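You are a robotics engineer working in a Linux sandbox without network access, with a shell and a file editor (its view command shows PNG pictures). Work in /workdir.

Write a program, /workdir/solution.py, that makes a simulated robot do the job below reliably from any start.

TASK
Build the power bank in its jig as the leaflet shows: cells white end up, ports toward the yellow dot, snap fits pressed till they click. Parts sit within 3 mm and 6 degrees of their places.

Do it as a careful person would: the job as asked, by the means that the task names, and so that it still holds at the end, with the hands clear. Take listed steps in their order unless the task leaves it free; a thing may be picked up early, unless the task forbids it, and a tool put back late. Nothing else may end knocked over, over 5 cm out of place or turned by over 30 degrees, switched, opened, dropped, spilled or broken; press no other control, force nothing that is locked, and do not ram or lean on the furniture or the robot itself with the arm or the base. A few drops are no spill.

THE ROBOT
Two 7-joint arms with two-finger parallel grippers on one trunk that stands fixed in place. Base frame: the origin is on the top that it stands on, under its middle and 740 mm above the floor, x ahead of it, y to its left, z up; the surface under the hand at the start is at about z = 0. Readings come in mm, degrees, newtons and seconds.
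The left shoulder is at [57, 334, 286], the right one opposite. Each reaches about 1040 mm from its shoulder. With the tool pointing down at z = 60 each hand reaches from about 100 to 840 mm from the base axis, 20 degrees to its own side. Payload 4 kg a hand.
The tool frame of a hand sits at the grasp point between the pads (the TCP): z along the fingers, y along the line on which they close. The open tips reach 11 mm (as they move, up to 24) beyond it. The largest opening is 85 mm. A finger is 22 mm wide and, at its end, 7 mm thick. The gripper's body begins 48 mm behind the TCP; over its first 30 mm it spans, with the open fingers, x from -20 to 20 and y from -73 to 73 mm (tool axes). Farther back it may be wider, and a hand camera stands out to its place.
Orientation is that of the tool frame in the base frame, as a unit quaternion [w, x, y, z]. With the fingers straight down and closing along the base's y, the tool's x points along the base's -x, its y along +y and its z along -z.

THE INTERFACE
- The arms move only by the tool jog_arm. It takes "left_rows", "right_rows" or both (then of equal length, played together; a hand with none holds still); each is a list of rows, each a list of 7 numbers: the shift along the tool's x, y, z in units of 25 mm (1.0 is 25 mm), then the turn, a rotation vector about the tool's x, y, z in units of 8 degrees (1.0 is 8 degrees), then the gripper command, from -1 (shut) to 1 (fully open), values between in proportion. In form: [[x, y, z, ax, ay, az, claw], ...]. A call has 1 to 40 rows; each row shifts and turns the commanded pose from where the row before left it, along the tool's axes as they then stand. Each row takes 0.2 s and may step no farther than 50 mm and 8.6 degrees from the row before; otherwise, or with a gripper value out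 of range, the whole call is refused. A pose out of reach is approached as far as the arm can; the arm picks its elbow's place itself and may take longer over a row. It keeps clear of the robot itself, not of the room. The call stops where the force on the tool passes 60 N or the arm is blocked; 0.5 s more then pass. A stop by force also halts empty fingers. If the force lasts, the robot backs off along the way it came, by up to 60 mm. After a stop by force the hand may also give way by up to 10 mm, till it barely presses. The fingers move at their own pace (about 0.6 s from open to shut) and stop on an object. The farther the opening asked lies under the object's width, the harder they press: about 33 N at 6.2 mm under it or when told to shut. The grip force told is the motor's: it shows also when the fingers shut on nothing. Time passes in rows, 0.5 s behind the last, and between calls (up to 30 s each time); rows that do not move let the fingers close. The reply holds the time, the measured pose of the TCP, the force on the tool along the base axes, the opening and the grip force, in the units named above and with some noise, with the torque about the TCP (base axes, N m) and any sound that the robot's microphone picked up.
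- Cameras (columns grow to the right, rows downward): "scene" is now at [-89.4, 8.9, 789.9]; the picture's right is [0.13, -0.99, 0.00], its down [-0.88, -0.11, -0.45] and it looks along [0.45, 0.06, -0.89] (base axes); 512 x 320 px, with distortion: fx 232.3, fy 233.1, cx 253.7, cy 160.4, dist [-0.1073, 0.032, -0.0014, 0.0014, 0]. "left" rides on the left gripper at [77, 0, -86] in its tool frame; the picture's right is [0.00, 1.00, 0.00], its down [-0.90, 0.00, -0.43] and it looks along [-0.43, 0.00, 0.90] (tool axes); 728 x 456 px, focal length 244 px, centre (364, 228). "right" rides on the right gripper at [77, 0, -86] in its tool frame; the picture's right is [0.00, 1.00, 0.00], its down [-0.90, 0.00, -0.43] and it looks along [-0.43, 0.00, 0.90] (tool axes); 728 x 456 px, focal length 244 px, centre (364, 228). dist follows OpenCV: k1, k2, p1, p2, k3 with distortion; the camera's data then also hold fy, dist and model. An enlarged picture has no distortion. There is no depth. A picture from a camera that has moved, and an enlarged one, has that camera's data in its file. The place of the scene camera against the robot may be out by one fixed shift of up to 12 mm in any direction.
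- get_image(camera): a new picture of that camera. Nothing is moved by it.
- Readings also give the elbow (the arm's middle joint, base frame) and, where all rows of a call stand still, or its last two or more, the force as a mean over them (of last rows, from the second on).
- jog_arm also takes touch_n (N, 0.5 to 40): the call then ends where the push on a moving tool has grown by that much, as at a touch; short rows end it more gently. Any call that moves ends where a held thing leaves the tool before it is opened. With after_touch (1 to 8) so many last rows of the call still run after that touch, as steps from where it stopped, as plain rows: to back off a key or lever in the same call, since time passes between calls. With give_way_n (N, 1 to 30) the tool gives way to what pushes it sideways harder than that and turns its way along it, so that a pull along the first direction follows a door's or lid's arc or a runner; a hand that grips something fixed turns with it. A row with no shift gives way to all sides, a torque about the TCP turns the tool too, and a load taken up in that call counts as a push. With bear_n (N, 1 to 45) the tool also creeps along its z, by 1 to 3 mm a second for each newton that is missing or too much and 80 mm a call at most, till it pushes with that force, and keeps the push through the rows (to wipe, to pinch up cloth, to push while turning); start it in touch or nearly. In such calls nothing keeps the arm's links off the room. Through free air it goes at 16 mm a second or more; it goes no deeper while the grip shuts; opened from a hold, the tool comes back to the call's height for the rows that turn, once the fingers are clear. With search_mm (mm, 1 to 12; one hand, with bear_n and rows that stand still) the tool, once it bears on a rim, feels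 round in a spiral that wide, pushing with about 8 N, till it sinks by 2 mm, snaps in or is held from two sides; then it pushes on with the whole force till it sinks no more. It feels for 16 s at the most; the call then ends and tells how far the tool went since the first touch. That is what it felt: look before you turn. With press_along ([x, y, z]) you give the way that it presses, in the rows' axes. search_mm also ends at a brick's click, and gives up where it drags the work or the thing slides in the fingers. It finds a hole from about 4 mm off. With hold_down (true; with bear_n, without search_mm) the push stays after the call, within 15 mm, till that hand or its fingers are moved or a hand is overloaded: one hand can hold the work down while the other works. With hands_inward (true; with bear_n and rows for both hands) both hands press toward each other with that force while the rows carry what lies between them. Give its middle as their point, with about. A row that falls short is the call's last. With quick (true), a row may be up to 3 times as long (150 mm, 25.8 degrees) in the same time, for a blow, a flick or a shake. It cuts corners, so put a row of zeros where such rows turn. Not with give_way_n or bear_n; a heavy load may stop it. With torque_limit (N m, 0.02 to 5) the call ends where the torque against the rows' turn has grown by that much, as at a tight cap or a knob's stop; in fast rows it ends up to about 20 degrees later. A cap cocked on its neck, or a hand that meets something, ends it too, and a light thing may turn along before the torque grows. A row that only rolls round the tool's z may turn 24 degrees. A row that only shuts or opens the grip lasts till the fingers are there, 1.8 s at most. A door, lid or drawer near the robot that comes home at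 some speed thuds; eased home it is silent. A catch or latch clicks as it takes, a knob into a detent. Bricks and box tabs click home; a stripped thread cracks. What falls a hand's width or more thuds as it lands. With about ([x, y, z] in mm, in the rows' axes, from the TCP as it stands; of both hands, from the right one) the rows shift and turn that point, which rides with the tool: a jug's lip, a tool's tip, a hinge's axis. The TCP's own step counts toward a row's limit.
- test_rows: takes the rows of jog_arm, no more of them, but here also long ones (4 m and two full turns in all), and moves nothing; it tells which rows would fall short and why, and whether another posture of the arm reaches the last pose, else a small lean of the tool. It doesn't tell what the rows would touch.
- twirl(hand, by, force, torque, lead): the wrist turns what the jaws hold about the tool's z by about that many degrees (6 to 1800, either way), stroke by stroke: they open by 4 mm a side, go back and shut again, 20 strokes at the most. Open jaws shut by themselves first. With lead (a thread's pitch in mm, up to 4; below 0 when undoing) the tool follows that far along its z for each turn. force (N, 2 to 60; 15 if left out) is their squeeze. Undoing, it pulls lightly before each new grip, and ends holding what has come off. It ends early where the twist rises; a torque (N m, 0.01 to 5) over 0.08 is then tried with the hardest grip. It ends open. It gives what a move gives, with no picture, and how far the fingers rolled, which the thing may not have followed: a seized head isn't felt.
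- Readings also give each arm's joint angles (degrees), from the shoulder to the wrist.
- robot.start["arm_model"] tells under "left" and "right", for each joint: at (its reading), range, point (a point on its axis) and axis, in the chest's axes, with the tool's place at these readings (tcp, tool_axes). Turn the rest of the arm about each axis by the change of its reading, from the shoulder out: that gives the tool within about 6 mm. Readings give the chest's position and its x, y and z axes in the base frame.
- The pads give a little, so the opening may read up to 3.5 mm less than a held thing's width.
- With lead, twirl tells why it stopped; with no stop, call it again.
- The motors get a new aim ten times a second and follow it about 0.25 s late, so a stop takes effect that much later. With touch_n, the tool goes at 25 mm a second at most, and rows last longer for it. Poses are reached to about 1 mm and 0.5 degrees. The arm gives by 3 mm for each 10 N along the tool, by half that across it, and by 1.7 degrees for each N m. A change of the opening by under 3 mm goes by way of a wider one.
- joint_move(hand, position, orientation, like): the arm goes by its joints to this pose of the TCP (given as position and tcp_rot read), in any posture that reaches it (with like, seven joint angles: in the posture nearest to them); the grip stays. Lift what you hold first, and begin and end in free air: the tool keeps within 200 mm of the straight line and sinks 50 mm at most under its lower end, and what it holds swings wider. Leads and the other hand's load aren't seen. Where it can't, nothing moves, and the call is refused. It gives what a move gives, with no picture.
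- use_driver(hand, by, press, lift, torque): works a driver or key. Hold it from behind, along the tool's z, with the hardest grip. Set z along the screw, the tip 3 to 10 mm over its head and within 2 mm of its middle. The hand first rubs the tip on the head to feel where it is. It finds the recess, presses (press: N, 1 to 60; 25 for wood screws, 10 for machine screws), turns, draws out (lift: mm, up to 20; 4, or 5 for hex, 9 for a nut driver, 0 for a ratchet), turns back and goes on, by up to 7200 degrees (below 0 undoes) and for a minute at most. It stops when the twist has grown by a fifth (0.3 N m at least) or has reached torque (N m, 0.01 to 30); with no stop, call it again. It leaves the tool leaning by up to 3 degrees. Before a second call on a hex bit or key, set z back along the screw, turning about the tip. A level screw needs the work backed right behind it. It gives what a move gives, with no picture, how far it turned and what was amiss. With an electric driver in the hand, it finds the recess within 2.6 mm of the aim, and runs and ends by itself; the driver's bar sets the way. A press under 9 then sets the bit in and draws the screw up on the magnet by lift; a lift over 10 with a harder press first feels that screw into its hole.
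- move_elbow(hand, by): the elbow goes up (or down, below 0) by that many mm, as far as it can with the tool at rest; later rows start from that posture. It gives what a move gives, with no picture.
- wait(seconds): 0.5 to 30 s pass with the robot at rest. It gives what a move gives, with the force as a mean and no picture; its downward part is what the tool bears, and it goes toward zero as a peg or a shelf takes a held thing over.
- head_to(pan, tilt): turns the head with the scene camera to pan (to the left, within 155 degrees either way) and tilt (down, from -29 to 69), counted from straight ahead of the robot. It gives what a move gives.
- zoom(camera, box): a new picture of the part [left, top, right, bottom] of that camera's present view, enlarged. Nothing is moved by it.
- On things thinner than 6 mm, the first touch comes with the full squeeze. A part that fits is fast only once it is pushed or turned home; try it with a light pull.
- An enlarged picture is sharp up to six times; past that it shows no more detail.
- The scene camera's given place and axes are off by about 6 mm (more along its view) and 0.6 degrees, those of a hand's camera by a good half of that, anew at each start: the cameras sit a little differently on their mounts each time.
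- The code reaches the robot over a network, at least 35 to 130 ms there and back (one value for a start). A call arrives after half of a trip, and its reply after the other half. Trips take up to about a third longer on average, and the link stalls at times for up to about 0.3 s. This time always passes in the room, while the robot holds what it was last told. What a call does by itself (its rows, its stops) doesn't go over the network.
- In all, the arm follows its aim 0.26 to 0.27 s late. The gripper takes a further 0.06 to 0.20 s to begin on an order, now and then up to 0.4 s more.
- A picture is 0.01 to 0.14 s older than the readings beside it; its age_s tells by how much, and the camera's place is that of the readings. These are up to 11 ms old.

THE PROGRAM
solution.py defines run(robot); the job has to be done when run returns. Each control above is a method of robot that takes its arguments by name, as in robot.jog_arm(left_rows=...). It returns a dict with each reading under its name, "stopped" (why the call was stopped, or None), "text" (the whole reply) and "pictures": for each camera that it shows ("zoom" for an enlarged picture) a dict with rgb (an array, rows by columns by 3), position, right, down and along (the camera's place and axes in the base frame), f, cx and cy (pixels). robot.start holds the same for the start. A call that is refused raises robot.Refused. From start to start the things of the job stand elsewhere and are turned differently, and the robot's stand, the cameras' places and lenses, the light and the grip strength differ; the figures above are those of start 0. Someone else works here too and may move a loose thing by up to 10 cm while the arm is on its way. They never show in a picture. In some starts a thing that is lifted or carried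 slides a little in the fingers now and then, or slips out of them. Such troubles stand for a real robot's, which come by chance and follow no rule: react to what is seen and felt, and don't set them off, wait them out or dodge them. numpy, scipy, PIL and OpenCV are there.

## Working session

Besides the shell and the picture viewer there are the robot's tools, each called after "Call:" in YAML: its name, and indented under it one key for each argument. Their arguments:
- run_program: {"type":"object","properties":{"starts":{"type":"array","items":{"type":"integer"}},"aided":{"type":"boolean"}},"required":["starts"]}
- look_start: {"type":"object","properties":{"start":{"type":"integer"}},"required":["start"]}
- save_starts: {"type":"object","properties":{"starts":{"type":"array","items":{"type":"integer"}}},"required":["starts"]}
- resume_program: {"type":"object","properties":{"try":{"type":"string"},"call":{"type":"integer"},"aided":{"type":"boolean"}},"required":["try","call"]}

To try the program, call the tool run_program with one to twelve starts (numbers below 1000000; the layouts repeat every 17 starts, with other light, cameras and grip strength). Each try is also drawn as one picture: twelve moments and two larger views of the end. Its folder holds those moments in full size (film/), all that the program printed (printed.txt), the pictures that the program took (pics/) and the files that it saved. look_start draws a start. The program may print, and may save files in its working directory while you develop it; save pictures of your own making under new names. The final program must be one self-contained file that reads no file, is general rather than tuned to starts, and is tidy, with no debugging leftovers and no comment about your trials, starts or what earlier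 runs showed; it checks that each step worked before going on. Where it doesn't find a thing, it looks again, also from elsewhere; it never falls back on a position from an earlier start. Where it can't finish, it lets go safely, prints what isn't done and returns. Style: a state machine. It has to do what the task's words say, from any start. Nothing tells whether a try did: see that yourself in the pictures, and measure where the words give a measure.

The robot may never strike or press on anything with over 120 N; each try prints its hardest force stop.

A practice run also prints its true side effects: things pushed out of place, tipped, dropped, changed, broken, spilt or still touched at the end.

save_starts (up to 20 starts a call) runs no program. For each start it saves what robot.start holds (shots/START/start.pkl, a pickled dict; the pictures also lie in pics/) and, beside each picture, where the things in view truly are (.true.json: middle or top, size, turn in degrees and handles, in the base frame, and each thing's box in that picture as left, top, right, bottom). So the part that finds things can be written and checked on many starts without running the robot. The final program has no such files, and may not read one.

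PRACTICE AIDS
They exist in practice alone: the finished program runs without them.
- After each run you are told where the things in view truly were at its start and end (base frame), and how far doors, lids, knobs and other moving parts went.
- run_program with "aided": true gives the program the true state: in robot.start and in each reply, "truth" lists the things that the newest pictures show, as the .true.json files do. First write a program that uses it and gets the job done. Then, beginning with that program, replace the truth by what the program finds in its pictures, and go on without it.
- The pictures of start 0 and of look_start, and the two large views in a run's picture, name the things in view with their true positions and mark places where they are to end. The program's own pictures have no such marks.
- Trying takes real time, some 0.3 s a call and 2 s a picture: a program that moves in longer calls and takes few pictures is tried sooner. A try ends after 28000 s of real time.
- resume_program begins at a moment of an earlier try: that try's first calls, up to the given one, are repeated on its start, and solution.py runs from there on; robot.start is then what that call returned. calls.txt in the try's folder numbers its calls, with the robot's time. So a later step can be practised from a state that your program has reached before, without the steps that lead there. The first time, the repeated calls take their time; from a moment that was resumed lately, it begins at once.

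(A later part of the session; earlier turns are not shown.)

```bash
cd /workdir; cat src/c_models.py
```

```text
# ------------------------------------------------------------------ shapes

class Prism:
    """An upright prism with rounded corners; a hole is only its rims."""

    def __init__(self, length, width, z0, z1, x=0.0, y=0.0, r=0.0, hole=False, rims=(0, 1), bevel=0.0):
        self.z, self.hole, self.rims = (z0, z1), hole, rims
        self.rim_heights = (z0 + bevel, z1 - bevel)
        self.middle, self.half = np.array([x, y]), np.array([length, width]) / 2
        points, normals = [], []
        core = self.half - r
        signs = np.array([(1, 1), (-1, 1), (-1, -1), (1, -1)])
        spacing = 2.5 if length > 40 else 1.2
        for k in range(4):
            for angle in (np.arange(r * 1.3 // 1) + 0.5) / max(r * 1.3 // 1, 1) if r > 1.6 else ():
                normal = np.array([np.cos((k + angle) * np.pi / 2), np.sin((k + angle) * np.pi / 2)])
                points.append(signs[k] * core + r * normal)
                normals.append(normal)
            a, b = signs[k] * core, signs[(k + 1) % 4] * core
            normal = (signs[k] + signs[(k + 1) % 4]) / 2
            count = int(np.linalg.norm(b - a) / spacing)
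            for t in (np.arange(count) + 0.5) / max(count, 1):
                points.append(a + t * (b - a) + r * normal)
                normals.append(normal)
        self.outline = np.reshape(points, (-1, 2)) + self.middle
        self.normals = np.reshape(normals, (-1, 2))
        angles = np.arange(16) * np.pi / 8 if r > 1.6 else np.arange(4) * np.pi / 2
        sides = np.c_[np.cos(angles), np.sin(angles)]
        self.core, self.r = signs * core + self.middle, r
        self.planes = np.r_[np.c_[sides, 0 * angles], [[0, 0, 1], [0, 0, -1]]]
        self.offsets = np.r_[(sides @ self.core.T).max(1) + r, z1 - bevel, -z0 - bevel]
        ring = (self.core[:, None] + r * sides).reshape(-1, 2)
        ring = cv2.convexHull(ring.astype(np.float32))[:, 0] if r > 1.6 else signs * self.half + self.middle
        self.corners = np.array([(*p, z) for z in self.z for p in ring])

    def surface(self):
        """Points on its sides and its top, a few mm apart."""
        ring = np.r_[self.outline[::2], self.corners[:, :2]]
        heights = np.linspace(*self.z, int((self.z[1] - self.z[0]) / 12) + 2)
        across = [np.linspace(-h, h, int(h / 4) + 3)[1:-1] for h in self.half - 0.3 * self.r]
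        inner = list(product(*across)) + self.middle
        return np.array([(*p, z) for z in heights for p in ring] + [(*p, self.z[1]) for p in inner])

    def edges(self, eye):
        """Points and directions of the edges that face the eye."""
        facing = ((eye[:2] - self.outline) * self.normals).sum(1) > 0
        along = np.c_[-self.normals[:, 1], self.normals[:, 0], np.zeros(len(facing))]
        points, directions = [np.zeros((0, 3))], [np.zeros((0, 3))]
        for rim in self.rims:
            seen = (eye[2] > self.z[1] if rim else eye[2] < self.z[0]) | (facing & (not self.hole))
            points.append(np.c_[self.outline, np.full(len(seen), self.rim_heights[rim])][seen])
            directions.append(along[seen])
        heights = np.arange(self.z[0] + 1.5, self.z[1] - 1, 1.5)
        if not self.hole and len(heights):
            for corner in self._tangent_corners(eye):
                points.append(np.c_[np.tile(corner, (len(heights), 1)), heights])
                directions.append(np.tile([0.0, 0, 1], (len(heights), 1)))
        return np.concatenate(points), np.concatenate(directions)

    def _tangent_corners(self, eye):
        away = self.core - eye[:2]
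        distance = np.linalg.norm(away, axis=1)
        if np.all(abs(eye[:2] - self.middle) < self.half + 1):
            return []
        base = heading(self.middle - eye[:2])
        found = []
        for side in (1, -1):
            angles = side * wrap(heading(away.T) - base) + np.degrees(np.arcsin(np.minimum(self.r / distance, 1)))
            k = angles.argmax()
            normal = np.radians(base + side * (angles[k] + 90))
            found.append(self.core[k] + self.r * np.array([np.cos(normal), np.sin(normal)]))
        return found

    def hides(self, points, eye, margin):
        """Which points lie behind the prism, grown by margin, as seen from the eye."""
        start = points @ self.planes.T - self.offsets - margin
        slope = (eye - points) @ self.planes.T
        t = -start / np.where(abs(slope) < 1e-9, 1e-9, slope)
        enter = np.where(slope < -1e-9, t, 0).max(1)
        leave = np.where(slope < -1e-9, 1, t).min(1)
        return np.maximum(enter, 0) < leave


def disc(diameter, z0, z1, x=0.0, y=0.0, **options):
    return Prism(diameter, diameter, z0, z1, x, y, diameter / 2, **options)


class Easel:
    """A sheet that leans back from its foot at x = 0."""
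    hole, width, height, lean, depth = False, 420.0, 265.0, 0.52, 195.0

    def __init__(self):
        section = [(0, 0), (self.lean * self.height, self.height), (self.depth, self.height), (self.depth, 0)]
        self.corners = np.array([(x, y, z) for x, z in section for y in (-self.width / 2, self.width / 2)])

    def surface(self):
        heights, half = np.linspace(0, self.height, 34), self.width / 2
        return np.array([(self.lean * z, y, z) for z in heights for y in np.linspace(-half, half, 36)]
                        + [(x, y, z) for z in heights[::2] for y in (-half, half)
                           for x in np.arange(self.lean * z, self.depth, 14)])


UPRIGHT, OVERTURNED, ON_END = np.eye(4), turn("x", 180), turn("y", 90)
ON_SIDE = turn("x", 90)
ROLLED = (OVERTURNED, ON_SIDE, inv(ON_SIDE))
ON_PEGS = (turn("x", 159), turn("x", -159))


@dataclass(eq=False)
class Kind:
    """A kind of thing.  Its origin is the middle of its underside, x points to the ports."""
    name: str
    colours: tuple
    prisms: list
    symmetry: int = 180        # the turn after which it looks the same; 0 if it is round
    glossy: bool = False       # whether it may mirror the mat or the light
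    spots: tuple = ()          # (x, y, z, colours) on its top or underside: what tells it from a like thing
    tumbled: tuple = ()        # the ways it can lie other than upright
    grip: tuple = ()           # x, height of the finger tips and width where it is held
    press: tuple = ()          # places along x, height and opening of the finger tips that press it, force
    snaps: bool = False
    seat: float = 0.0          # height of its underside over the jig's plate when built in
    entry: float = 0.0         # how far over its seat it first meets what it goes on
    places: tuple = (0.0,)     # where along the jig it belongs

    def __post_init__(self):
        self.solids = [p for p in self.prisms if not p.hole]
        self.corners = np.concatenate([p.corners for p in self.solids])
        self.surface = np.concatenate([p.surface() for p in self.solids])
        self.size = np.ptp(self.corners, axis=0)
        self.middle = np.array([0, 0, self.size[2] / 2])
        self.long, self.small = self.size[0] > 40, self.size.max() < 40

    def lengthwise(self, T):
        """The direction along which a thing of this kind lies at pose T."""
        return T[:3, 0 if self.long or abs(T[2, 2]) > 0.7 else 2]

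    def resembles(self, other):
        return bool(set(self.colours) & set(other.colours))


PITCH = 20.4
POCKETS = tuple(PITCH * (k - 2.5) for k in range(6))
PORTS, SWITCH, LAMP = (42.0, 20.0), -8.0, -40.0
PLATE_TOP = 12.0
GROUND, PALE = ("mat", "shadow"), ("white", "steel")
DARK = ("black", "steel", "mat", "shadow", "green", "slate")

JIG = Kind("jig", ("slate", "steel", "white"), [
    Prism(182, 68, 0, PLATE_TOP, r=3),
    disc(10, PLATE_TOP, PLATE_TOP, 60, 27, hole=True),
    *[disc(6, PLATE_TOP, 12.6, x, y, hole=True) for x in (-84, 84) for y in (-26, 26)],
    *[Prism(10, 40, PLATE_TOP, 17, x, r=1) for x in (-70.5, 70.5)],
    *[Prism(20, 5.5, PLATE_TOP, 16, x, y, r=1) for x in (-55.5, 55.5) for y in (-17.2, 17.2)],
], symmetry=360, spots=((60, 27, PLATE_TOP, ("yellow",)),))

LEAFLET = Kind("leaflet", PALE, [Easel()], symmetry=360)
PILLAR = Kind("pillar of the robot", PALE, [disc(110, 0, 330)], symmetry=0)
PILLARS = ((57, 334), (57, -334), (-15, 0))
CELL_RACK = Kind("cell rack", ("wood", "orange"), [Prism(200, 36, 0, 22, r=3)])
STOPPER_STAND = Kind("stopper stand", ("wood", "orange"), [Prism(76, 28, 0, 10, r=3)])
BOARD_REST = Kind("board rest", ("slate",), [Prism(106, 28, 0, 3), *[Prism(8, 28, 3, 12, x) for x in (-49, 49)]])

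BOTTOM_CAP = Kind("bottom cap", PALE, [
    Prism(130.2, 28.1, 0, 7, r=3), Prism(125.2, 22.9, 7, 10, r=1),
    *[disc(5, 10, 14, x, rims=(0,)) for x in (-41, 41)],
], spots=tuple((x, 0, z, ("white",)) for x in (-20, -8, 8, 20) for z in (0, 10)), tumbled=ON_PEGS + ROLLED,
    grip=(0, 1.5, 28), press=((0,), 10, 0, 24), snaps=True, entry=5)

BLACK_HOLDER = Kind("black cell holder", ("black",), [
    Prism(125, 22.9, 0, 25, r=2), *[disc(19.9, 25, 25, x, hole=True, rims=(1,)) for x in POCKETS],
], tumbled=ROLLED, grip=(0, 3, 22.9), press=((0,), 25, 8, 18), snaps=True, seat=10.2, entry=4)

CELL = Kind("cell", ("purple",), [
    disc(18.3, 0, 65, bevel=1.2), disc(13.2, 65, 65, hole=True, rims=(1,)), disc(7.4, 65, 66, rims=(1,)),
], symmetry=0, spots=tuple((x, y, 65, ("white",)) for x, y in ((5.2, 0), (-5.2, 0), (0, 5.2), (0, -5.2))),
    tumbled=(OVERTURNED, ON_END), grip=(0, 30, 18.3), seat=15, entry=20, places=POCKETS)

RED_HOLDER = Kind("red cell holder", ("red",), [
    Prism(124.5, 23, 0, 14, r=1), *[disc(3.3, 14, 18.5, x, rims=(0,)) for x in (-56, 56)],
    *[disc(20, 0, 0, x, hole=True, rims=(0,)) for x in POCKETS],
], tumbled=ON_PEGS + ROLLED, grip=(0, 2, 23), press=((0,), 14, 0, 20), seat=71.1, entry=10)

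BOARD = Kind("charge board", ("green", "teal"), [
    Prism(121.9, 20.9, 0, 1.6), *[Prism(14.3, 7, 1.6, 13, x) for x in PORTS],
    Prism(8, 8, 1.6, 5.6, SWITCH), Prism(8, 8, 1.6, 5.6, -21, r=1), disc(8, 1.6, 5.6, LAMP),
    *[disc(4.3, 0, 1.6, x, hole=True) for x in (-56, 56)],
], symmetry=360, glossy=True, spots=((LAMP, 0, 5, ("yellow",)),), tumbled=(turn("x", 132), turn("x", -132)),
    grip=(31, 4, 7), press=((20,), 13, 0, 12), snaps=True, seat=85.2, entry=4.5)

REFLECTOR = Kind("torch reflector", PALE + ("black",), [
    disc(14.8, 0, 11), disc(11.5, 11, 11, hole=True, rims=(1,)), disc(8.4, 0, 0, hole=True, rims=(0,)),
], symmetry=0, glossy=True, tumbled=(OVERTURNED, ON_END),
    spots=tuple((x, y, z, PALE) for x, y in ((6, 0), (-6, 0), (0, 6), (0, -6)) for z in (0, 11)),
    grip=(0, 2, 14.8), press=((0,), 11, 0, 10), snaps=True, seat=86.8, entry=4, places=(LAMP,))

SLEEVE = Kind("sleeve", ("teal",), [
    Prism(129.6, 27.7, 0, 92, r=3), Prism(126.4, 24, 0, 92, r=1, hole=True),
], tumbled=(ON_SIDE,), grip=(0, 56, 28), press=((0,), 92, 19, 20), snaps=True, seat=7.2, entry=91)

TOP_CAP = Kind("top cap", PALE, [
    Prism(129.6, 27.9, 3, 10, r=3.5), Prism(125, 23, 0, 3, r=1),
    *[Prism(12.5, 4.6, 0, 10, x, hole=True) for x in PORTS],
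    disc(12.4, 10, 10, SWITCH, hole=True, rims=(1,)), disc(16.4, 10, 10, LAMP, hole=True, rims=(1,)),
], symmetry=360, tumbled=ROLLED,
    spots=tuple((x, y, z, colours) for z in (0, 10) for x, y, colours in
                ((20, 0, DARK), (42, 0, DARK), (LAMP, 0, DARK), (-21, 0, ("white",)), (42, 6, ("white",)))),
    grip=(0, 4, 27.9), press=((6, -50, 50), 10, 0, 24), snaps=True, seat=96.1, entry=3)

LENS = Kind("torch lens", ("yellow",), [disc(15.9, 0, 9, bevel=0.9)], symmetry=0, tumbled=(ON_END,),
            grip=(0, 4.8, 15.9), press=((0,), 9, 0, 12), snaps=True, seat=101.9, entry=4.2, places=(LAMP,))

BUTTON = Kind("button", ("orange",), [disc(11.9, 0, 9, bevel=0.9)], symmetry=0, tumbled=(ON_END,),
              grip=(0, 4.8, 11.9), press=((0,), 9, 0, 12), snaps=True, seat=101.9, entry=4.2, places=(SWITCH,))

STOPPER = Kind("dust stopper", ("black",), [
    Prism(15.8, 9.1, 6, 14, r=1, bevel=0.9), Prism(12, 4.2, 0, 6, r=0.5),
], tumbled=(OVERTURNED, ON_SIDE, ON_END),
    grip=(0, 7, 9.1), press=((0,), 14, 0, 20), snaps=True, seat=100.1, entry=6, places=PORTS)

LEAFLET_STEPS = (BOTTOM_CAP, BLACK_HOLDER, CELL, RED_HOLDER, BOARD, REFLECTOR, SLEEVE, TOP_CAP,
                 LENS, BUTTON, STOPPER)
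LATE_PARTS = LEAFLET_STEPS[3:]
POWER_BANK = Kind("power bank", (), [Prism(130, 28, 0, 106), Prism(100, 16, 106, 114)])
DULL_PARTS = (REFLECTOR, STOPPER)      # a patch of shadow may be taken for one of these
FIXTURES = (CELL_RACK, STOPPER_STAND, BOARD_REST)

# Things that may hide others come first; those that look alike go together.
SEARCH_ORDER = ((CELL_RACK,), (CELL,), (SLEEVE,), (BOARD,), (RED_HOLDER,), (BLACK_HOLDER,), (TOP_CAP, BOTTOM_CAP),
                (STOPPER_STAND,), (BOARD_REST,), (LENS,), (BUTTON,), DULL_PARTS)


@dataclass(eq=False)
class Thing:
    kind: Kind
    pose: np.ndarray
    score: float = 1.0         # how well the pictures bear it out
    examined: bool = False     # whether its pose was measured from close by, or given to it by the hand

    @property
    def middle(self):
        return apply(self.pose, self.kind.middle)

    @property
    def corners(self):
        return apply(self.pose, self.kind.corners)

    @property
    def surface(self):
        return apply(self.pose, self.kind.surface)

    @property
    def level(self):
        return max(self.corners[:, 2].min(), 0.0)

    @property
    def top(self):
        return self.corners[:, 2].max()

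    @property
    def upright(self):
        return self.pose[2, 2] > 0.9

    def distance_to(self, other):
        """The gap between two things as seen from above; a mm or two where one lies over the other."""
        return float(cKDTree(other.surface[:, :2]).query(self.surface[:, :2])[0].min())

    def hidden_share(self, eye, others):
        """The share of it that taller things hide from an eye."""
        corners, hidden = self.corners, False
        for other in others:
            if other.kind is not LEAFLET and other.top > corners[:, 2].max() + 10:
                points, local_eye = apply(inv(other.pose), corners), apply(inv(other.pose), eye)
                hidden = hidden | other.kind.solids[0].hides(points, local_eye, 1.0)
        return float(np.mean(hidden))

    def overlaps(self, other):
        """Whether two sightings are so near that they must be of one thing."""
        reach = 12 if self.upright and other.upright else 0.4 * self.kind.size.max() + 6
        offset = apply(inv(self.pose), other.middle) - self.kind.middle
        if self.kind.long:
            return abs(offset[0]) < 0.7 * self.kind.size[0] and np.linalg.norm(offset[1:]) < 20
        return np.linalg.norm(offset[:2] if self.upright else offset) < reach


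def finger_reach(opening):
    """How far the finger tips stand out past the TCP."""
    return float(np.interp(opening, [0, 9, 17, 25, 35, 42, 64, 85],
                           [23.8, 24.4, 24.4, 24.0, 23.3, 22.1, 17.9, 10.8]))


def hand_boxes(opening):
    """The hand in its tool frame, as rows of x0, x1, y0, y1, z0, z1."""
    tip, y = finger_reach(opening), opening / 2
    finger = [(-11, 11, y, y + 7, tip - 38, tip), (-11, 11, y, y + 14, tip - 42, tip - 6.5),
              (-16, 16, y, y + 20, tip - 46, tip - 35), (-18, 18, y, y + 33, -60, tip - 40),
              (-20, 20, min(y, 12), min(y + 45, 73), -60, tip - 58)]
    body = [(-20, 20, -73, 73, -100, -48), (-40, 40, -42, 42, -220, -98), (-57, -20, -16, 16, -125, -83),
            (60, 101, -15, 15, -130, -82), (30, 82, -48, 48, -180, -134), (-52, 52, -52, 52, -360, -220)]
    return np.array(finger + [(a, b, -d, -c, e, f) for a, b, c, d, e, f in finger] + body, float)


def hand_prisms(opening):
    """What of the hand its own camera sees."""
    return [Prism(b - a, d - c, e, f, (a + b) / 2, (c + d) / 2)
            for a, b, c, d, e, f in hand_boxes(opening)[:11]]
```

```bash
cd /workdir; cat src/e_find.py
```

```text
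# ------------------------------------------------------------------ finding things by outline

def resting(kind, tilt, level=0.0):
    """The pose of a thing turned by tilt that lies on a level, its middle over the origin."""
    T = tilt @ shift(*-kind.middle)
    return shift(z=level - apply(T, kind.corners)[:, 2].min()) @ T


def reversed_pose(kind, T):
    """The thing turned half round about the vertical through its middle."""
    middle = shift(*apply(T, kind.middle))
    return middle @ turn("z", 180) @ inv(middle) @ T


class Evidence:
    """How each pixel of a view speaks for or against a kind of thing.

    A score is 1 where the whole outline has the kind's colours and nothing around it has.
    """
    UNSEEN = 0.4

    def __init__(self, kind, view, taken):
        self.kind, self.view = kind, view
        mask, ground = view.mask(*kind.colours) & ~taken, view.mask(*GROUND) & ~view.hand_mask
        holes, _ = ndimage.label(~mask)
        areas = np.bincount(holes.ravel())
        bare = np.bincount(holes.ravel(), ground.ravel()) > 0.5 * areas
        small = areas * view.pixel_size(view.on_level(view.size / 2, 0)) ** 2 < 450
        self.own = (mask | (small & (~bare | kind.long))[holes]) & ~view.hand_mask
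        blurred_rim = (cv2.dilate(self.own.astype(np.uint8), np.ones((3, 3))) > 0) & ~view.mask("mat")
        merit = np.select([self.own, blurred_rim, ground, taken], [1, 0.7, -0.2 if kind.glossy else -1, self.UNSEEN])
        self.merit = merit.astype(np.float32) - self.UNSEEN

    def _window(self, near, radius, size):
        """The part of the picture around a pixel, no finer than the kind needs."""
        kind = self.kind
        zoom = min(2.0, size / (0.55 if kind.small else 1.6))
        reach = radius + 0.65 * np.linalg.norm(kind.size) / size + 8 / zoom
        corner, side = np.floor(near - reach), int(2 * reach * zoom) + 2
        warp = np.float32(np.c_[zoom * np.eye(2), (0.5 - corner) * zoom - 0.5])
        return corner, zoom, [cv2.warpAffine(image.astype(np.float32), warp, (side, side))
                              for image in (self.merit, self.own)]

    def match(self, rest, near, radius):
        """The score and pose of the best place near a pixel for a thing that lies like rest."""
        kind, view, height = self.kind, self.view, apply(rest, self.kind.middle)[2]
        size = max(float(view.pixel_size(view.on_level(near, height))), 0.02)
        corner, zoom, (merit, own) = self._window(near, radius, size)
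        rim = int(np.clip(4 * zoom / size, 3, 6))
        spill = 1.3 if kind.small else 0.8

        def place(yaw, pixel, radius):
            x, y, _ = view.on_level(pixel, height)
            polygons = [(p - pixel) * zoom for p in view.outlines(kind.solids, flat(x, y, 0, yaw) @ rest)]
            anchor = np.ceil(-np.concatenate(polygons).min(0).clip(max=0)) + rim + 1
            shape = (np.concatenate(polygons).max(0).clip(min=0) + anchor + rim + 2).astype(int)
            low, high = ((pixel - corner + way * radius) * zoom + way + 0.5 for way in (-1, 1))
            low, high = np.clip([low, high + 1], 0, len(own)).astype(int)
            if shape.max() > 2 * len(own) or (high <= low).any():
                return -1.0, yaw, pixel
            fine = paint(np.zeros(4 * shape[::-1], np.uint8), [4 * (p + anchor + 0.5) for p in polygons])
            body = cv2.resize(fine.astype(np.float32), tuple(shape), interpolation=cv2.INTER_AREA)
            ring = cv2.dilate(body, np.ones((2 * rim + 1,) * 2)) - cv2.dilate(body, np.ones((3, 3)))
            options = dict(anchor=tuple(anchor.astype(int)), borderType=cv2.BORDER_CONSTANT)
            score = (cv2.filter2D(merit, -1, body / body.sum(), **options)
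                     - cv2.filter2D(own, -1, spill * ring / ring.sum(), **options))
            _, value, _, at = cv2.minMaxLoc(score[low[1]:high[1], low[0]:high[0]])
            return value + self.UNSEEN, yaw, (low + at + 0.5) / zoom + corner

        round_on_top = not kind.symmetry and abs(rest[2, 2]) > 0.9
        step = 20 if kind.small else 7.5
        yaws = [0] if round_on_top else np.arange(0, 360 if kind is STOPPER else 180, step)
        _, yaw, pixel = max((place(yaw, near, radius) for yaw in yaws), key=itemgetter(0))
        yaws = [0] if round_on_top else yaw + step * np.linspace(-0.8, 0.8, 9)
        score, yaw, pixel = max((place(yaw, pixel, 8 / size) for yaw in yaws), key=itemgetter(0))
        x, y, _ = view.on_level(pixel, height)
        return score, flat(x, y, 0, yaw) @ rest

    def rate(self, thing):
        """The score of a thing just where it is."""
        body = self.view.covered(thing.kind.solids, thing.pose)
        ring = self.view.covered(thing.kind.solids, thing.pose, 2 + 2 / self.view.scale_at(thing.middle)) & ~body
        return self.UNSEEN + self.merit[body].mean() - self.own[ring].mean() if body.any() and ring.any() else 0.0


def best_thing(kinds, view, taken, near, radius, level):
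    """The likeliest thing of these kinds near a pixel.  Upright is tried first."""
    evidence, found = {kind: Evidence(kind, view, taken) for kind in kinds}, []
    for tumbled in (False, True):
        for kind in kinds:
            for tilt in kind.tumbled if tumbled else (UPRIGHT,):
                score, T = evidence[kind].match(resting(kind, tilt, level), near, radius)
                for T in (T, reversed_pose(kind, T))[:1 + bool(kind.spots)]:
                    found.append(Thing(kind, T, score * (0.6 + 0.4 * spot_share(kind, T, view)) - 0.08 * tumbled))
        best = max(found, key=attrgetter("score"))
        if best.score > 0.68:
            break
    return best


def spot_share(kind, T, view):
    """The share of a thing's telltale spots that have their colours; a half if none can be seen."""
    if not kind.spots:
        return 1.0
    height = apply(inv(T), view.eye)[2]
    spots = [spot for spot in kind.spots if (height > spot[2] + 10 if spot[2] else height < -10)]
    if kind is REFLECTOR and abs(T[2, 2]) < 0.7:      # on its side, its ends mirror the mat
        return 0.7
    if not spots:
        return 0.5
    patch = np.array([(0, 0, 0), (1, 1, 0), (1, -1, 0), (-1, 1, 0), (-1, -1, 0)])
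    shaded = {("white",): PALE} if T[2, 2] < 0.7 else {}
    seen, right = np.sum([view.shows(apply(T, place + patch), shaded.get(colours, colours))
                          for *place, colours in spots], (0, 2))
    return right / seen if seen else 0.5


def patches(mask, view, height, areas, allowed=None):
    """The patches of a mask within a range of areas, largest first, each with its middle and radius."""
    _, index, stats, _ = cv2.connectedComponentsWithStats(mask.astype(np.uint8))
    found = []
    for k in 1 + np.argsort(-stats[1:, 4])[:200]:
        left, top, width, tall, area = stats[k]
        middle = np.array([left + width / 2, top + tall / 2])
        place = view.on_level(middle, height)
        if areas[0] < area * view.pixel_size(place) ** 2 < areas[1] and (allowed is None or allowed(place)):
            found.append((index == k, middle, max(width, tall) / 2))
    return found


def claim(thing, view):
    """The pixels that a thing accounts for.  Other things may lie on the jig and the fixtures."""
    kind, scale = thing.kind, view.scale_at(thing.middle)
    if view.pixel_size(thing.corners).max() <= 0:
        return np.zeros_like(view.hand_mask)
    inside = view.covered(kind.solids, thing.pose, min(2 / scale + 1, 30))
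    if kind is LEAFLET:
        margin = view.covered(kind.solids, thing.pose, min(10 / scale, 40))
        return view.covered(kind.solids, thing.pose) | margin & view.mask(*PALE, "black")
    if kind is JIG:
        return inside & view.mask("slate") | view.covered(kind.prisms[1:], thing.pose, min(5 / scale, 40))
    if kind in FIXTURES:
        return inside & (cv2.dilate(view.mask(*kind.colours).astype(np.uint8), np.ones((5, 5))) > 0)
    return inside


def claims(things, view):
    return np.logical_or.reduce([view.hand_mask] + [claim(thing, view) for thing in things])


def find_things(view, taken, allowed, groups, level):
    """The things that a view shows at allowed places outside the taken pixels, if they lie on that level."""
    found = []
    thin = np.ones((int(np.clip(2.5 / view.scale_at(view.on_level(view.size / 2, level)), 2, 12)),) * 2, np.uint8)
    for kinds in groups:
        kind = kinds[0]
        short, medium, long = np.sort(kind.size)
        areas = (0.15 * long * short, (9 if long > 40 else 3.5) * long * medium)
        height = level + kind.middle[2]
        seeds = cv2.morphologyEx((view.mask(*kind.colours) & ~taken).astype(np.uint8), cv2.MORPH_OPEN, thin)
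        queue = patches(seeds, view, height, areas, allowed)[:12]
        while queue:
            patch, middle, radius = queue.pop(0)
            if (patch & ~taken).sum() < 0.3 * patch.sum():
                continue
            thing = best_thing(kinds, view, taken, middle, radius, level)
            pixels = claim(thing, view)
            if thing.score > 0.5 and (pixels & patch & ~taken).sum() > 0.15 * patch.sum():
                found.append(thing)
                taken = taken | pixels
                if kind in (CELL, REFLECTOR):
                    queue += patches(patch & ~taken, view, height, areas, allowed)
    return found


def bare_share(thing, view):
    """The share of a thing's outline where the view shows the bare ground; None if it is not in view."""
    if view.shows(thing.surface[::3], ())[0].mean() < 0.35:
        return None
    inside = view.covered(thing.kind.solids, thing.pose) & ~view.hand_mask
    return (inside & view.mask(*GROUND)).sum() / max(inside.sum(), 1)


def find_jig(view):
    """The jig's rough pose in a view as a thing, or None."""
    evidence = Evidence(JIG, view, ~view.mask(*JIG.colours, *GROUND, "black") | view.hand_mask)
    x, y, z, colours = JIG.spots[0]
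    near_dot = [(x + dx, y + dy, z) for dx, dy in product(around(6, 2), repeat=2)]
    found = []
    for _, middle, radius in patches(view.mask("slate") & ~view.hand_mask, view, 10, (1500, 20000),
                                     lambda place: np.linalg.norm(place) < 900)[:5]:
        score, T = evidence.match(UPRIGHT, middle, 1.5 * radius)
        for T in (T, reversed_pose(JIG, T)):
            if score > 0.7 and view.shows(apply(T, near_dot), colours)[1].mean() > 0.1:
                found.append(Thing(JIG, T, score))
    return max(found, key=attrgetter("score"), default=None)


def find_leaflet(views, jig):
    """The leaflet that stands behind the jig, by the pale margin along its foot and sides."""
    easel = LEAFLET.solids[0]
    along, heights = np.linspace(-0.47, 0.47, 16) * easel.width, np.linspace(10, 110, 8)

    def border(inset):
        foot = [(easel.lean * inset, y, inset) if inset > 0 else (inset, y, 0) for y in along]
        return np.array(foot + [(easel.lean * z, side * (easel.width / 2 - inset), z)
                                for z in heights for side in (1, -1)])

    best, score = shift(*jig[:2, 3] + (180, 0)), 0.0
    for steps in ((around(100, 5), around(150, 10), around(8, 2)), (around(6, 2), around(10, 2), around(2, 0.5))):
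        poses = spread(best, [(x, y, 0, 0, 0, yaw) for x, y, yaw in product(*steps)], best)
        seen, right = 20.0, 0.0
        for points, colours in ((border(5), PALE), (border(-6), GROUND)):
            world = np.einsum("kij,nj->kni", poses[:, :3, :3], points) + poses[:, None, :3, 3]
            for view in views:
                counts = np.sum(view.shows(world, colours), 2)
                seen, right = seen + counts[0], right + counts[1]
        best, score = poses[(right / seen).argmax()], (right / seen).max()
    return Thing(LEAFLET, best, score)


# ------------------------------------------------------------------ measuring from close by

def measure(thing, views, others, fallen=False):
    """The thing with its pose as views from two places show it.  One that has fallen may lie any way up."""
    kind = thing.kind
    near = [other for other in others if other.kind not in (LEAFLET, PILLAR) and thing.distance_to(other) < 80]
    views = sorted(views, key=lambda view: -round(thing.hidden_share(view.eye, near) * 3))
    view = views[-1]
    cover = [(other.kind.solids, other.pose) for other in near if other.top > thing.top + 3 or kind is CELL]
    propped = any(thing.distance_to(other) < 3 for other in near)
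    masking = [other for other in near if other.top > thing.top + 3 or other.kind in FIXTURES
               or other.top > thing.level + 3 and kind.resembles(other.kind)]
    evidence = Evidence(kind, view, claims([other for other in masking if other.score > 0.7], view))

    def fitted(guess):
        fit = fit_resting(kind, guess, views, cover, propped)
        found = Thing(kind, fit.pose, examined=True)
        spots = max(spot_share(kind, fit.pose, view) for view in views)
        found.score = (fit.support + evidence.rate(found)) / 2 * (0.5 + 0.5 * spots)
        return found

    def merit(found):
        as_known = thing.examined and not thing.upright and found.pose[:3, 2] @ thing.pose[:3, 2] > 0.7
        return found.score + (0.05 if fallen or kind is STOPPER else 0.2) * found.upright + 0.15 * as_known

    found = [fitted(thing.pose)]
    for tilt in (UPRIGHT, *kind.tumbled):
        _, T = evidence.match(resting(kind, tilt, thing.level), view.project(thing.middle),
                              10 / view.scale_at(thing.middle))
        two_ways = kind.symmetry == 360 or not kind.long and abs(T[2, 2]) < 0.9
        found += [fitted(T) for T in (T, reversed_pose(kind, T))[:1 + two_ways]]
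        if two_ways and kind.small and fallen:
            found.append(fitted(fit_any_heading(kind, T, views, cover)))
        best = max(found, key=merit)
        if best.upright and not fallen and best.score > (0.8 if kind is STOPPER else 0.65):
            break
    return best


def fit_any_heading(kind, T, views, cover):
    """The pose near T, turned any way about the vertical, that the edges bear out best."""
    middle, fits = shift(*apply(T, kind.middle)), []
    for yaw in range(0, 360, 15):
        poses = spread(T, [(x, y, 0, 0, 0, yaw) for x, y in product(around(5, 1), repeat=2)], middle)
        merit = sum(scan_edges(kind, poses, view, 0.6, cover) for view in views)
        fits += [fit_edges(kind, guess, views, (3, 3, 0, 0, 0, 4), cover=cover) for guess in poses[[0, merit.argmax()]]]
    return max(fits, key=attrgetter("support")).pose


def fit_resting(kind, T, views, cover, propped):
    """Fits a thing that lies on the mat or, if another is near enough to prop it, higher up or aslant."""
    def heights(T):
        return apply(T, kind.corners)[:, 2]

    spin = 4 if kind.symmetry or abs(T[2, 2]) < 0.9 else 0
    slope = 12 if kind.long else 24 if kind is CELL and spin else 0
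    frame = flat(*apply(T, kind.middle), heading(kind.lengthwise(T)))
    sight = apply(inv(frame), views[-1].eye)
    rises = [rise for rise in around(24, 1.5) if heights(T).min() + rise > -3]
    steps = [(*(sight * rise / sight[2] + (along, 0, 0)), 0, pitch, 0) for rise, along, pitch
             in product(rises, around(min(slope, 4), 2), around(slope, 2))]
    poses = spread(T, steps, frame)
    merit = sum(scan_edges(kind, poses, view, 0.7, cover) for view in views)
    aloft = fit_edges(kind, poses[merit.argmax()], views, (3, 3, 3, 4 * kind.long, slope / 3, spin), cover=cover)

    up = np.round(T[2, :3]) if abs(T[2, :3]).max() > 0.95 else T[2, :3]
    tilt = Rotation.align_vectors([0, 0, 1], T[:3, :3] @ up)[0].as_rotvec(degrees=True)
    level = spread(T, [(0, 0, 0, *tilt)], shift(*frame[:3, 3]))[0]
    level = spread(level, [(*sight * -heights(level).min() / sight[2], 0, 0, 0)], frame)[0]
    on_mat = fit_edges(kind, level, views, (3, 3, 0, 0, 0, spin), cover=cover)
    raised = heights(aloft.pose).mean() - heights(on_mat.pose).mean() > 1.5
    return aloft if raised and aloft.support > on_mat.support + (0 if propped else 0.25) else on_mat


def shows_seated(thing, view, built):
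    """Whether a view shows a thing just where it should be among the built ones, the right way up."""
    cover = [(other.kind.solids, other.pose) for other in built]
    fit = fit_edges(thing.kind, thing.pose, [view], (1.5, 1.5, 0, 0, 0, 0), cover=cover)
    return fit.support > 0.85 and gap(fit.pose, thing.pose)[0] < 2.5 and spot_share(thing.kind, fit.pose, view) > 0.75


def bite(kind, held):
    """How far a held thing can slide before it leaves the fingers."""
    return float(np.clip(finger_reach(kind.grip[2]) - apply(held, kind.corners)[:, 2].min(), 0, 38))


def squared(kind, held):
    """The poses into which the fingers may roll a long thing that they took aslant."""
    roll = np.degrees(np.arctan2(held[1, 2], held[1, 1])) % 90
    return [held @ shift(*kind.middle) @ turn("x", by) @ shift(*-kind.middle)
            for by in (roll, roll - 90) if 5 < abs(by) < 50]


def measure_held(kind, held, view):
    """The fit of a thing between the fingers, in which it may have slid or swung; its pose is the tool's frame.

    A small thing shows too little of its distance to tell a slide from a shift across, so it is given one or the other.
    """
    pads, start = view.tool @ shift(z=16), view.tool @ held
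    big, spin = not kind.small, 0.5 if kind.symmetry else 0
    best = fit_edges(kind, start, [view], (1.5, 0.5, 1.5 * big, 0, 2 * big, spin), pads)
    merit = best.support + 0.06 - 0.06 * kind.small * max(gap(start, best.pose)[0] - 1.2, 0)
    slides = sorted(np.arange(-30 if big else -8, bite(kind, held)), key=abs)
    for across, swings in ((around(2 * big, 1), [0]), (around(12 * big, 1.5), around(15, 2.5))):
        poses = spread(start, [(x, 0, z, 0, swing, 0) for x, z, swing in product(across, slides, swings)], pads)
        for k in np.argsort(-scan_edges(kind, poses, view, 0.6))[:6:3]:
            slid = fit_edges(kind, poses[k], [view], (1.5 * big, 0.5, 1.5, 0, 2, spin), pads)
            moved = inv(pads) @ slid.pose @ inv(start) @ pads
            value = slid.support - 0.012 * abs(rotvec(moved)[1]) - 0.008 * abs(moved[0, 3])
            if value > merit:
                best, merit = slid, value
    return Fit(inv(view.tool) @ best.pose, best.support, best.count)
```

```bash
cd /workdir; cat src/f_bench.py; cat src/b_view.py
```

```text
# ------------------------------------------------------------------ what is known of the bench

def distance_to_boxes(points, boxes):
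    """How near points come to boxes, given as rows of x0, x1, y0, y1, z0, z1; 18 mm at most."""
    low, high, points = boxes[:, ::2].T, boxes[:, 1::2].T, points.T
    for axis in (2, 0, 1):
        points = points[:, (points[axis] > low[axis].min() - 18) & (points[axis] < high[axis].max() + 18)]
    squares = sum(np.maximum(abs(p - (a + b)[:, None] / 2) - (b - a)[:, None] / 2, 0) ** 2
                  for p, a, b in zip(points, low, high))
    return float(np.sqrt(squares.min(initial=18.0 ** 2)))


def box_corners(boxes):
    return np.array([corner for box in boxes for corner in product(box[:2], box[2:4], box[4:])])


def box_points(boxes):
    """Points all through boxes, 10 mm apart at most."""
    axes = [[np.linspace(a, b, int((b - a) / 10) + 2) for a, b in box.reshape(3, 2)] for box in boxes]
    return np.concatenate([np.stack(np.meshgrid(*lines), -1).reshape(-1, 3) for lines in axes])


def bounding_box(points):
    return np.c_[points.min(0), points.max(0)].reshape(1, 6)


class Bench:
    """The jig, the parts built into it, the loose things around it and the walls."""
    GRID, FINE_GRID, EXTENT, RANGE = 10, 4, (1100, 1800), 570

    def __init__(self, jig, views):
        self.jig = jig
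        self.plate = jig.pose @ shift(z=PLATE_TOP)
        self.fixed = [jig, find_leaflet(views, jig.pose), *[Thing(PILLAR, shift(x, y)) for x, y in PILLARS]]
        self.finished = Thing(POWER_BANK, self.plate)
        self.built, self.loose = [], []
        self.rejected = []         # sightings that a closer look did not bear out
        self.fallen = set()        # the kinds of which a part has left the fingers
        self.origin = np.array([-100.0, self.plate[1, 3] - self.EXTENT[1] / 2])
        self.extent = self._mat_extent(views)
        self.walls = self._walls()
        for view in views:
            self.update(view)

    # The room

    def _places(self, grid):
        return np.moveaxis(np.mgrid[:self.EXTENT[0]:grid, :self.EXTENT[1]:grid], 0, -1) + self.origin

    def _cells(self, places, grid):
        cells = np.clip(np.round((places[..., :2] - self.origin) / grid), 0, np.divide(self.EXTENT, grid) - 1)
        return tuple(np.moveaxis(cells.astype(int), -1, 0))

    def _mat_extent(self, views):
        """How far the mat goes ahead, to the right and to the left."""
        places = self._places(self.GRID)
        points = np.dstack([places, np.zeros(places.shape[:2])])
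        floor = np.zeros(places.shape[:2], bool)
        for view in views:
            pixels = view.project(points)
            u, v = np.moveaxis(np.clip(pixels, 0, view.size - 1).astype(int), -1, 0)
            floor |= view.inside(pixels) & (view.mask(*GROUND) | claim(self.jig, view))[v, u]
        floor = ndimage.binary_opening(floor, np.ones((3, 3)))
        regions, _ = ndimage.label(ndimage.binary_closing(floor, np.ones((3, 3)), iterations=4))
        x, y = np.moveaxis(places, -1, 0)
        off_mat = regions != regions[self._cells(self.plate[:3, 3], self.GRID)]
        ends = [np.ma.array(way, mask=off_mat).max(axis).compressed() for way, axis in ((x, 0), (-y, 1), (y, 1))]
        return np.array([np.percentile(values, 70) for values in ends]) * (1, -1, 1)

    def _walls(self):
        """Points on the robot's pillars and over the mat's edges, which count as walls except on the robot's side."""
        ahead, right, left = self.extent
        outline = [(ahead, y) for y in np.arange(right, left, self.GRID)]
        outline += product(np.arange(0, ahead, self.GRID), (right, left))
        outline += [point + place for place in PILLARS for point in PILLAR.solids[0].outline[::6]]
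        return np.array([(x, y, z) for x, y in outline for z in range(0, 700, 25)])

    def has_floor(self, place):
        ahead, right, left = self.extent
        return 0 < place[0] < ahead - 15 and right + 15 < place[1] < left - 15

    def holds(self, place):
        """Whether a part of the kit may be at a place."""
        return self.has_floor(place) and np.linalg.norm(place[:2] - self.plate[:2, 3]) < self.RANGE

    def obstacles(self, but=None, things=None):
        """Points on the walls and on all things, or on these, but one."""
        return np.concatenate([self.walls] + [thing.surface for thing in things or self.others() if thing is not but])

    def skyline(self, obstacles, margin):
        """A function that tells how high points must be to pass over the obstacles within a margin of them."""
        grid = self.FINE_GRID
        unknown = abs(self._places(grid)[..., 1] - self.plate[1, 3]) > self.RANGE + 90
        heights = np.float32(300 * unknown)
        np.maximum.at(heights, self._cells(obstacles, grid), obstacles[:, 2] + 14)
        heights = cv2.dilate(heights, cv2.getStructuringElement(cv2.MORPH_ELLIPSE, (margin // grid * 2 + 1,) * 2))
        return lambda points: heights[self._cells(points, grid)]

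    def headroom(self, place):
        """How high a load passes over a place: above the parts that may have been moved there or are not yet found."""
        tops = [thing.top for thing in self.loose
                if np.linalg.norm(thing.corners[:, :2] - place[:2], axis=1).min() < 160]
        tops += [kind.size[2] for kind in LEAFLET_STEPS if len(self.parts(kind)) < len(self.open_places(kind))]
        return 12 + max([16] + tops)

    # What lies where

    def update(self, view):
        """Forgets what a view shows to be gone and adds what is new in it."""
        for thing in list(self.loose):
            bare = bare_share(thing, view) or 0.0
            if bare > 0.8:
                self.loose.remove(thing)
            elif bare > 0.35:
                thing.score = min(thing.score, 0.7)
        for kind in filter(self.open_places, [kind for kind in LEAFLET_STEPS if kind in self.fallen]):
            self._look_on_jig(kind, view)
        groups = list(filter(None, (tuple(filter(self.open_places, kinds)) for kinds in SEARCH_ORDER)))
        for new in find_things(view, claims(self.fixed + self.built + self._sure(), view), self.holds, groups, 0.0):
            if new.kind not in DULL_PARTS or not self._within(JIG, new.middle):
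                self._note(new)
        likely = self.likely_parts()
        self.loose = [thing for thing in self.loose if thing in likely or thing.score > 0.7
                      or thing.kind in FIXTURES and thing is self.parts(thing.kind)[0]]

    def _look_on_jig(self, kind, view):
        """Looks for a fallen part on top of what is built, and on the jig's plate."""
        alike = np.zeros_like(view.hand_mask)
        for thing in self.built:
            alike &= ~view.covered(thing.kind.solids, thing.pose)
            if kind.resembles(thing.kind):
                alike |= claim(thing, view)
        due = next(filter(self.open_places, LEAFLET_STEPS))
        for base, level, taken in ((POWER_BANK, PLATE_TOP + due.seat + due.entry, alike),
                                   (JIG, PLATE_TOP, claims(self.fixed + self.built, view))):
            taken = taken | claims(self._sure(), view)
            for new in find_things(view, taken, lambda place: self._within(base, place), [(kind,)], level):
                self._note(new)

    def _sure(self):
        return [thing for thing in self.loose if thing.score > 0.72 or thing.level >= PLATE_TOP - 0.1]

    def _within(self, base, place):
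        return np.all(abs(apply(inv(self.plate), place)[:2]) < base.size[:2] / 2 + 2)

    def _note(self, new):
        """Takes a sighting in, unless there is a better one of that thing or it has twice come to nothing."""
        group = next(kinds for kinds in SEARCH_ORDER if new.kind in kinds)
        twins = [thing for thing in self.loose if thing.kind in group and thing.overlaps(new)]
        refuted = sum(thing.kind is new.kind and thing.overlaps(new) for thing in self.rejected) > 1
        if not refuted and all(new.score > thing.score for thing in twins):
            self.loose = [thing for thing in self.loose if thing not in twins] + [new]

    def forget(self, thing):
        self.loose = [other for other in self.loose if other is not thing]

    def reject(self, thing):
        self.forget(thing)
        self.rejected.append(thing)

    def build_in(self, kind):
        self.built.append(Thing(kind, self.seat(kind)))
        self.loose = [thing for thing in self.loose if self.open_places(thing.kind)]
        self.rejected.clear()

    def parts(self, kind):
        """The loose things of a kind, the surest first."""
        return sorted((thing for thing in self.loose if thing.kind is kind), key=attrgetter("score"), reverse=True)

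    def likely_parts(self):
        """Of each kind of part the surest sightings, as many as are still to be built in."""
        return [thing for kind in LEAFLET_STEPS for thing in self.parts(kind)[:len(self.open_places(kind))]]

    def others(self, thing=None):
        return [other for other in self.fixed + self.built + self.loose if other is not thing]

    def open_places(self, kind):
        """The places along the jig that still lack a part of a kind."""
        return kind.places[sum(thing.kind is kind for thing in self.built):]

    def seat(self, kind):
        """The pose of a part in the next place for its kind."""
        return self.plate @ shift(self.open_places(kind)[0], 0, kind.seat)

    def is_seated(self, thing):
        kind, off = thing.kind, inv(self.seat(thing.kind)) @ thing.pose
        turned = abs(wrap(heading(off[:3, 0]) * 360 / kind.symmetry)) * kind.symmetry / 360 if kind.symmetry else 0
        return np.linalg.norm(apply(off, kind.middle) - kind.middle) < 3.5 and off[2, 2] > 0.997 and turned < 4

    def seats(self, kind, held):
        """The poses that a part may have in the next place.  A round one is turned so that the fingers close across."""
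        yaws = range(0, 360, kind.symmetry) if kind.symmetry else np.array([0, 180]) - tool_yaw(inv(held))
        return [self.seat(kind) @ turn("z", yaw) for yaw in yaws]

    def loose_parts(self, T, boxes, but=None):
        """The loose parts that reach into boxes at pose T."""
        return [thing for thing in self.likely_parts()
                if thing is not but and distance_to_boxes(apply(inv(T), thing.surface), boxes) < 1.5]

    def in_the_way(self, kind):
        """The loose parts that would keep a part, or the hand with it, from its place."""
        x, tips, width = kind.grip
        tool = self.seat(kind) @ tool_down(x, 0, tips + finger_reach(width), 0)
        return (self.loose_parts(self.plate, np.array([[-70, 70, -18, 18, -12, 130]]))
                + self.loose_parts(tool, hand_boxes(width + 10)[:11]))

    def lying_on(self, thing):
        """The loose parts that would be thrown off if a thing were lifted."""
        inside = bounding_box(thing.kind.corners) + (4, -4, 4, -4, 0, 10)
        return [other for other in self.loose_parts(thing.pose, inside, thing)
                if other.middle[2] > thing.middle[2] - 1 and other.kind.long]


# ------------------------------------------------------------------ pictures

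CAMERA_MOUNT = shift(77, 0, -86) @ turn("y", -25.5) @ turn("z", 90)
CAMERA_F, CAMERA_SIZE = 244.1, (728, 456)

# Log colours against the mat's.  Each has a range of brightness, a range of hue
# (red - green, blue - green) from pale to deep, and a spread of hue.
COLOURS = {
    "mat": ((-0.4, 0.25), (0.0, 0.0), (0.01, 0.0), 0.03),
    "shadow": ((-1.2, -0.4), (0.0, -0.01), (0.02, 0.0), 0.03),
    "white": ((0.2, 1.0), (0.10, 0.06), (0.12, 0.08), 0.035),
    "steel": ((-0.5, 0.2), (0.09, 0.04), (0.11, 0.08), 0.03),
    "black": ((-3.0, -0.55), (0.06, 0.07), (0.12, 0.13), 0.04),
    "slate": ((-0.7, -0.1), (0.02, 0.18), (0.02, 0.21), 0.03),
    "purple": ((-1.4, 0.3), (0.11, 0.27), (0.42, 0.95), 0.04),
    "red": ((-1.5, 0.1), (0.62, 0.03), (1.25, 0.05), 0.06),
    "teal": ((-2.2, 0.0), (-0.17, 0.04), (-1.50, 0.12), 0.045),
    "green": ((-1.5, -0.2), (-0.16, -0.09), (-0.90, -0.32), 0.045),
    "yellow": ((-0.7, 0.5), (0.15, -0.33), (0.21, -0.85), 0.04),
    "orange": ((-1.1, 0.1), (0.59, -0.42), (0.76, -0.95), 0.045),
    "wood": ((-2.2, 0.2), (0.27, -0.18), (0.48, -0.28), 0.05),
}


class View:
    """A picture of a hand's camera, with the pose of the tool when it was taken."""

    def __init__(self, picture, tcp, opening, mount_error, mat_hue=None):
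        axes = np.stack([picture["right"], picture["down"], picture["along"]], 1)
        self.tool = pose(tcp, Rotation.from_matrix(axes @ CAMERA_MOUNT[:3, :3].T).as_matrix())
        self.f = picture["f"]
        self.centre = np.array([picture["cx"], picture["cy"]])
        self.rgb = picture["rgb"].astype(np.float32)
        self.size = np.array(self.rgb.shape[1::-1])
        self.mat_hue = mat_hue
        self.hand = hand_prisms(opening)
        self._blurred = {}
        self.remount(mount_error)

    def remount(self, mount_error):
        self.camera = self.tool @ CAMERA_MOUNT @ twist(mount_error)
        self.eye = self.camera[:3, 3]

    def project(self, points):
        local = (points - self.eye) @ self.camera[:3, :3]
        return local[..., :2] / np.maximum(local[..., 2:], 1.0) * self.f + self.centre

    def pixel_size(self, points):
        return (points - self.eye) @ self.camera[:3, 2] / self.f

    def scale_at(self, point):
        return max(float(self.pixel_size(point)), 0.05)

    def on_level(self, pixels, z):
        """Where the rays through pixels meet the level z."""
        xy = (np.asarray(pixels, float) - self.centre) / self.f
        rays = xy @ self.camera[:3, :2].T + self.camera[:3, 2]
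        return self.eye + rays * ((z - self.eye[2]) / np.minimum(rays[..., 2:], -1e-3))

    def inside(self, pixels, margin=1):
        return np.all((pixels > margin) & (pixels < self.size - margin), -1)

    def tone(self, blur):
        """The smoothed picture on a scale that evens out bright and dark edges."""
        if blur not in self._blurred:
            self._blurred[blur] = np.sqrt(cv2.GaussianBlur(self.rgb, (0, 0), blur) + 4)
        return self._blurred[blur]

    def outlines(self, solids, T):
        """The outlines in the picture of convex solids at pose T."""
        pixels = [np.clip(self.project(apply(T, solid.corners)), -2e4, 2e4) for solid in solids]
        return [cv2.convexHull(p.astype(np.float32))[:, 0] for p in pixels]

    def covered(self, solids, T, grow=0.0):
        """The pixels that solids at pose T cover, grown by so many pixels."""
        mask = paint(np.zeros(self.size[::-1], np.uint8), self.outlines(solids, T))
        return cv2.dilate(mask, np.ones((2 * int(grow) + 1,) * 2)) > 0

    @cached_property
    def hand_mask(self):
        return self.covered(self.hand, self.tool, self.f / 50)

    @cached_property
    def labels(self):
        """For each pixel the nearest of COLOURS."""
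        log = np.log(cv2.GaussianBlur(self.rgb, (0, 0), 0.7) + 8)
        light = log.mean(2)
        hue = log[..., [0, 2]] - log[..., 1:2]
        if self.mat_hue is None:
            self.mat_hue = np.median(hue[:self.size[1] // 2].reshape(-1, 2), 0)
        centre = self.mat_hue
        for reach in (0.09, 0.06, 0.05):
            mat = (np.linalg.norm(hue - centre, axis=2) < reach) & (light > 3.8)
            if mat.mean() < 0.03:
                break
            centre = np.median(hue[mat], 0)
        self.mat_hue = centre
        level = np.median(light[mat]) if mat.any() else np.median(light)
        mat &= abs(light - level) < 0.45
        small = [cv2.GaussianBlur(cv2.resize(a.astype(np.float32), None, fx=1 / 8, fy=1 / 8,
                                             interpolation=cv2.INTER_AREA), (0, 0), 6)
                 for a in (mat * (light - level), mat)]
        local = cv2.resize(small[0] / (small[1] + 0.02), tuple(self.size))
        self.light, self.hue = light - level - local, (hue - centre).astype(np.float32)
        return np.argmin([self._misfit(*colour) for colour in COLOURS.values()], 0).astype(np.uint8)

    def ground_hue(self):
        """The mat's hue as this picture shows it."""
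        self.mask("mat")
        return self.mat_hue

    def _misfit(self, brightness, pale, deep, spread):
        a, b = self.hue[..., 0] - pale[0], self.hue[..., 1] - pale[1]
        da, db = deep[0] - pale[0], deep[1] - pale[1]
        t = np.clip((a * da + b * db) / (da * da + db * db), 0, 1)
        off_hue = ((a - t * da) ** 2 + (b - t * db) ** 2) / spread ** 2
        return off_hue + ((self.light - np.clip(self.light, *brightness)) / 0.13) ** 2

    def mask(self, *colours):
        return np.isin(list(COLOURS), colours)[self.labels]

    def shows(self, points, colours):
        """Which points are in view, and which of these have one of the colours."""
        pixels = self.project(points)
        u, v = np.moveaxis(np.clip(pixels, 0, self.size - 1).astype(int), -1, 0)
        seen = self.inside(pixels) & ~self.hand_mask[v, u]
        return seen, seen & self.mask(*colours)[v, u]


def paint(image, polygons):
    for polygon in polygons:
        cv2.fillConvexPoly(image, np.round((polygon - 0.5) * 8).astype(np.int32), 1, shift=3)
    return image


def sample(image, pixels):
    """Values of an image at an (n, m, 2) array of pixel places."""
    pixels = (pixels - 0.5).astype(np.float32)
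    return cv2.remap(image, pixels[..., 0], pixels[..., 1], cv2.INTER_LINEAR,
                     borderMode=cv2.BORDER_REPLICATE)
```

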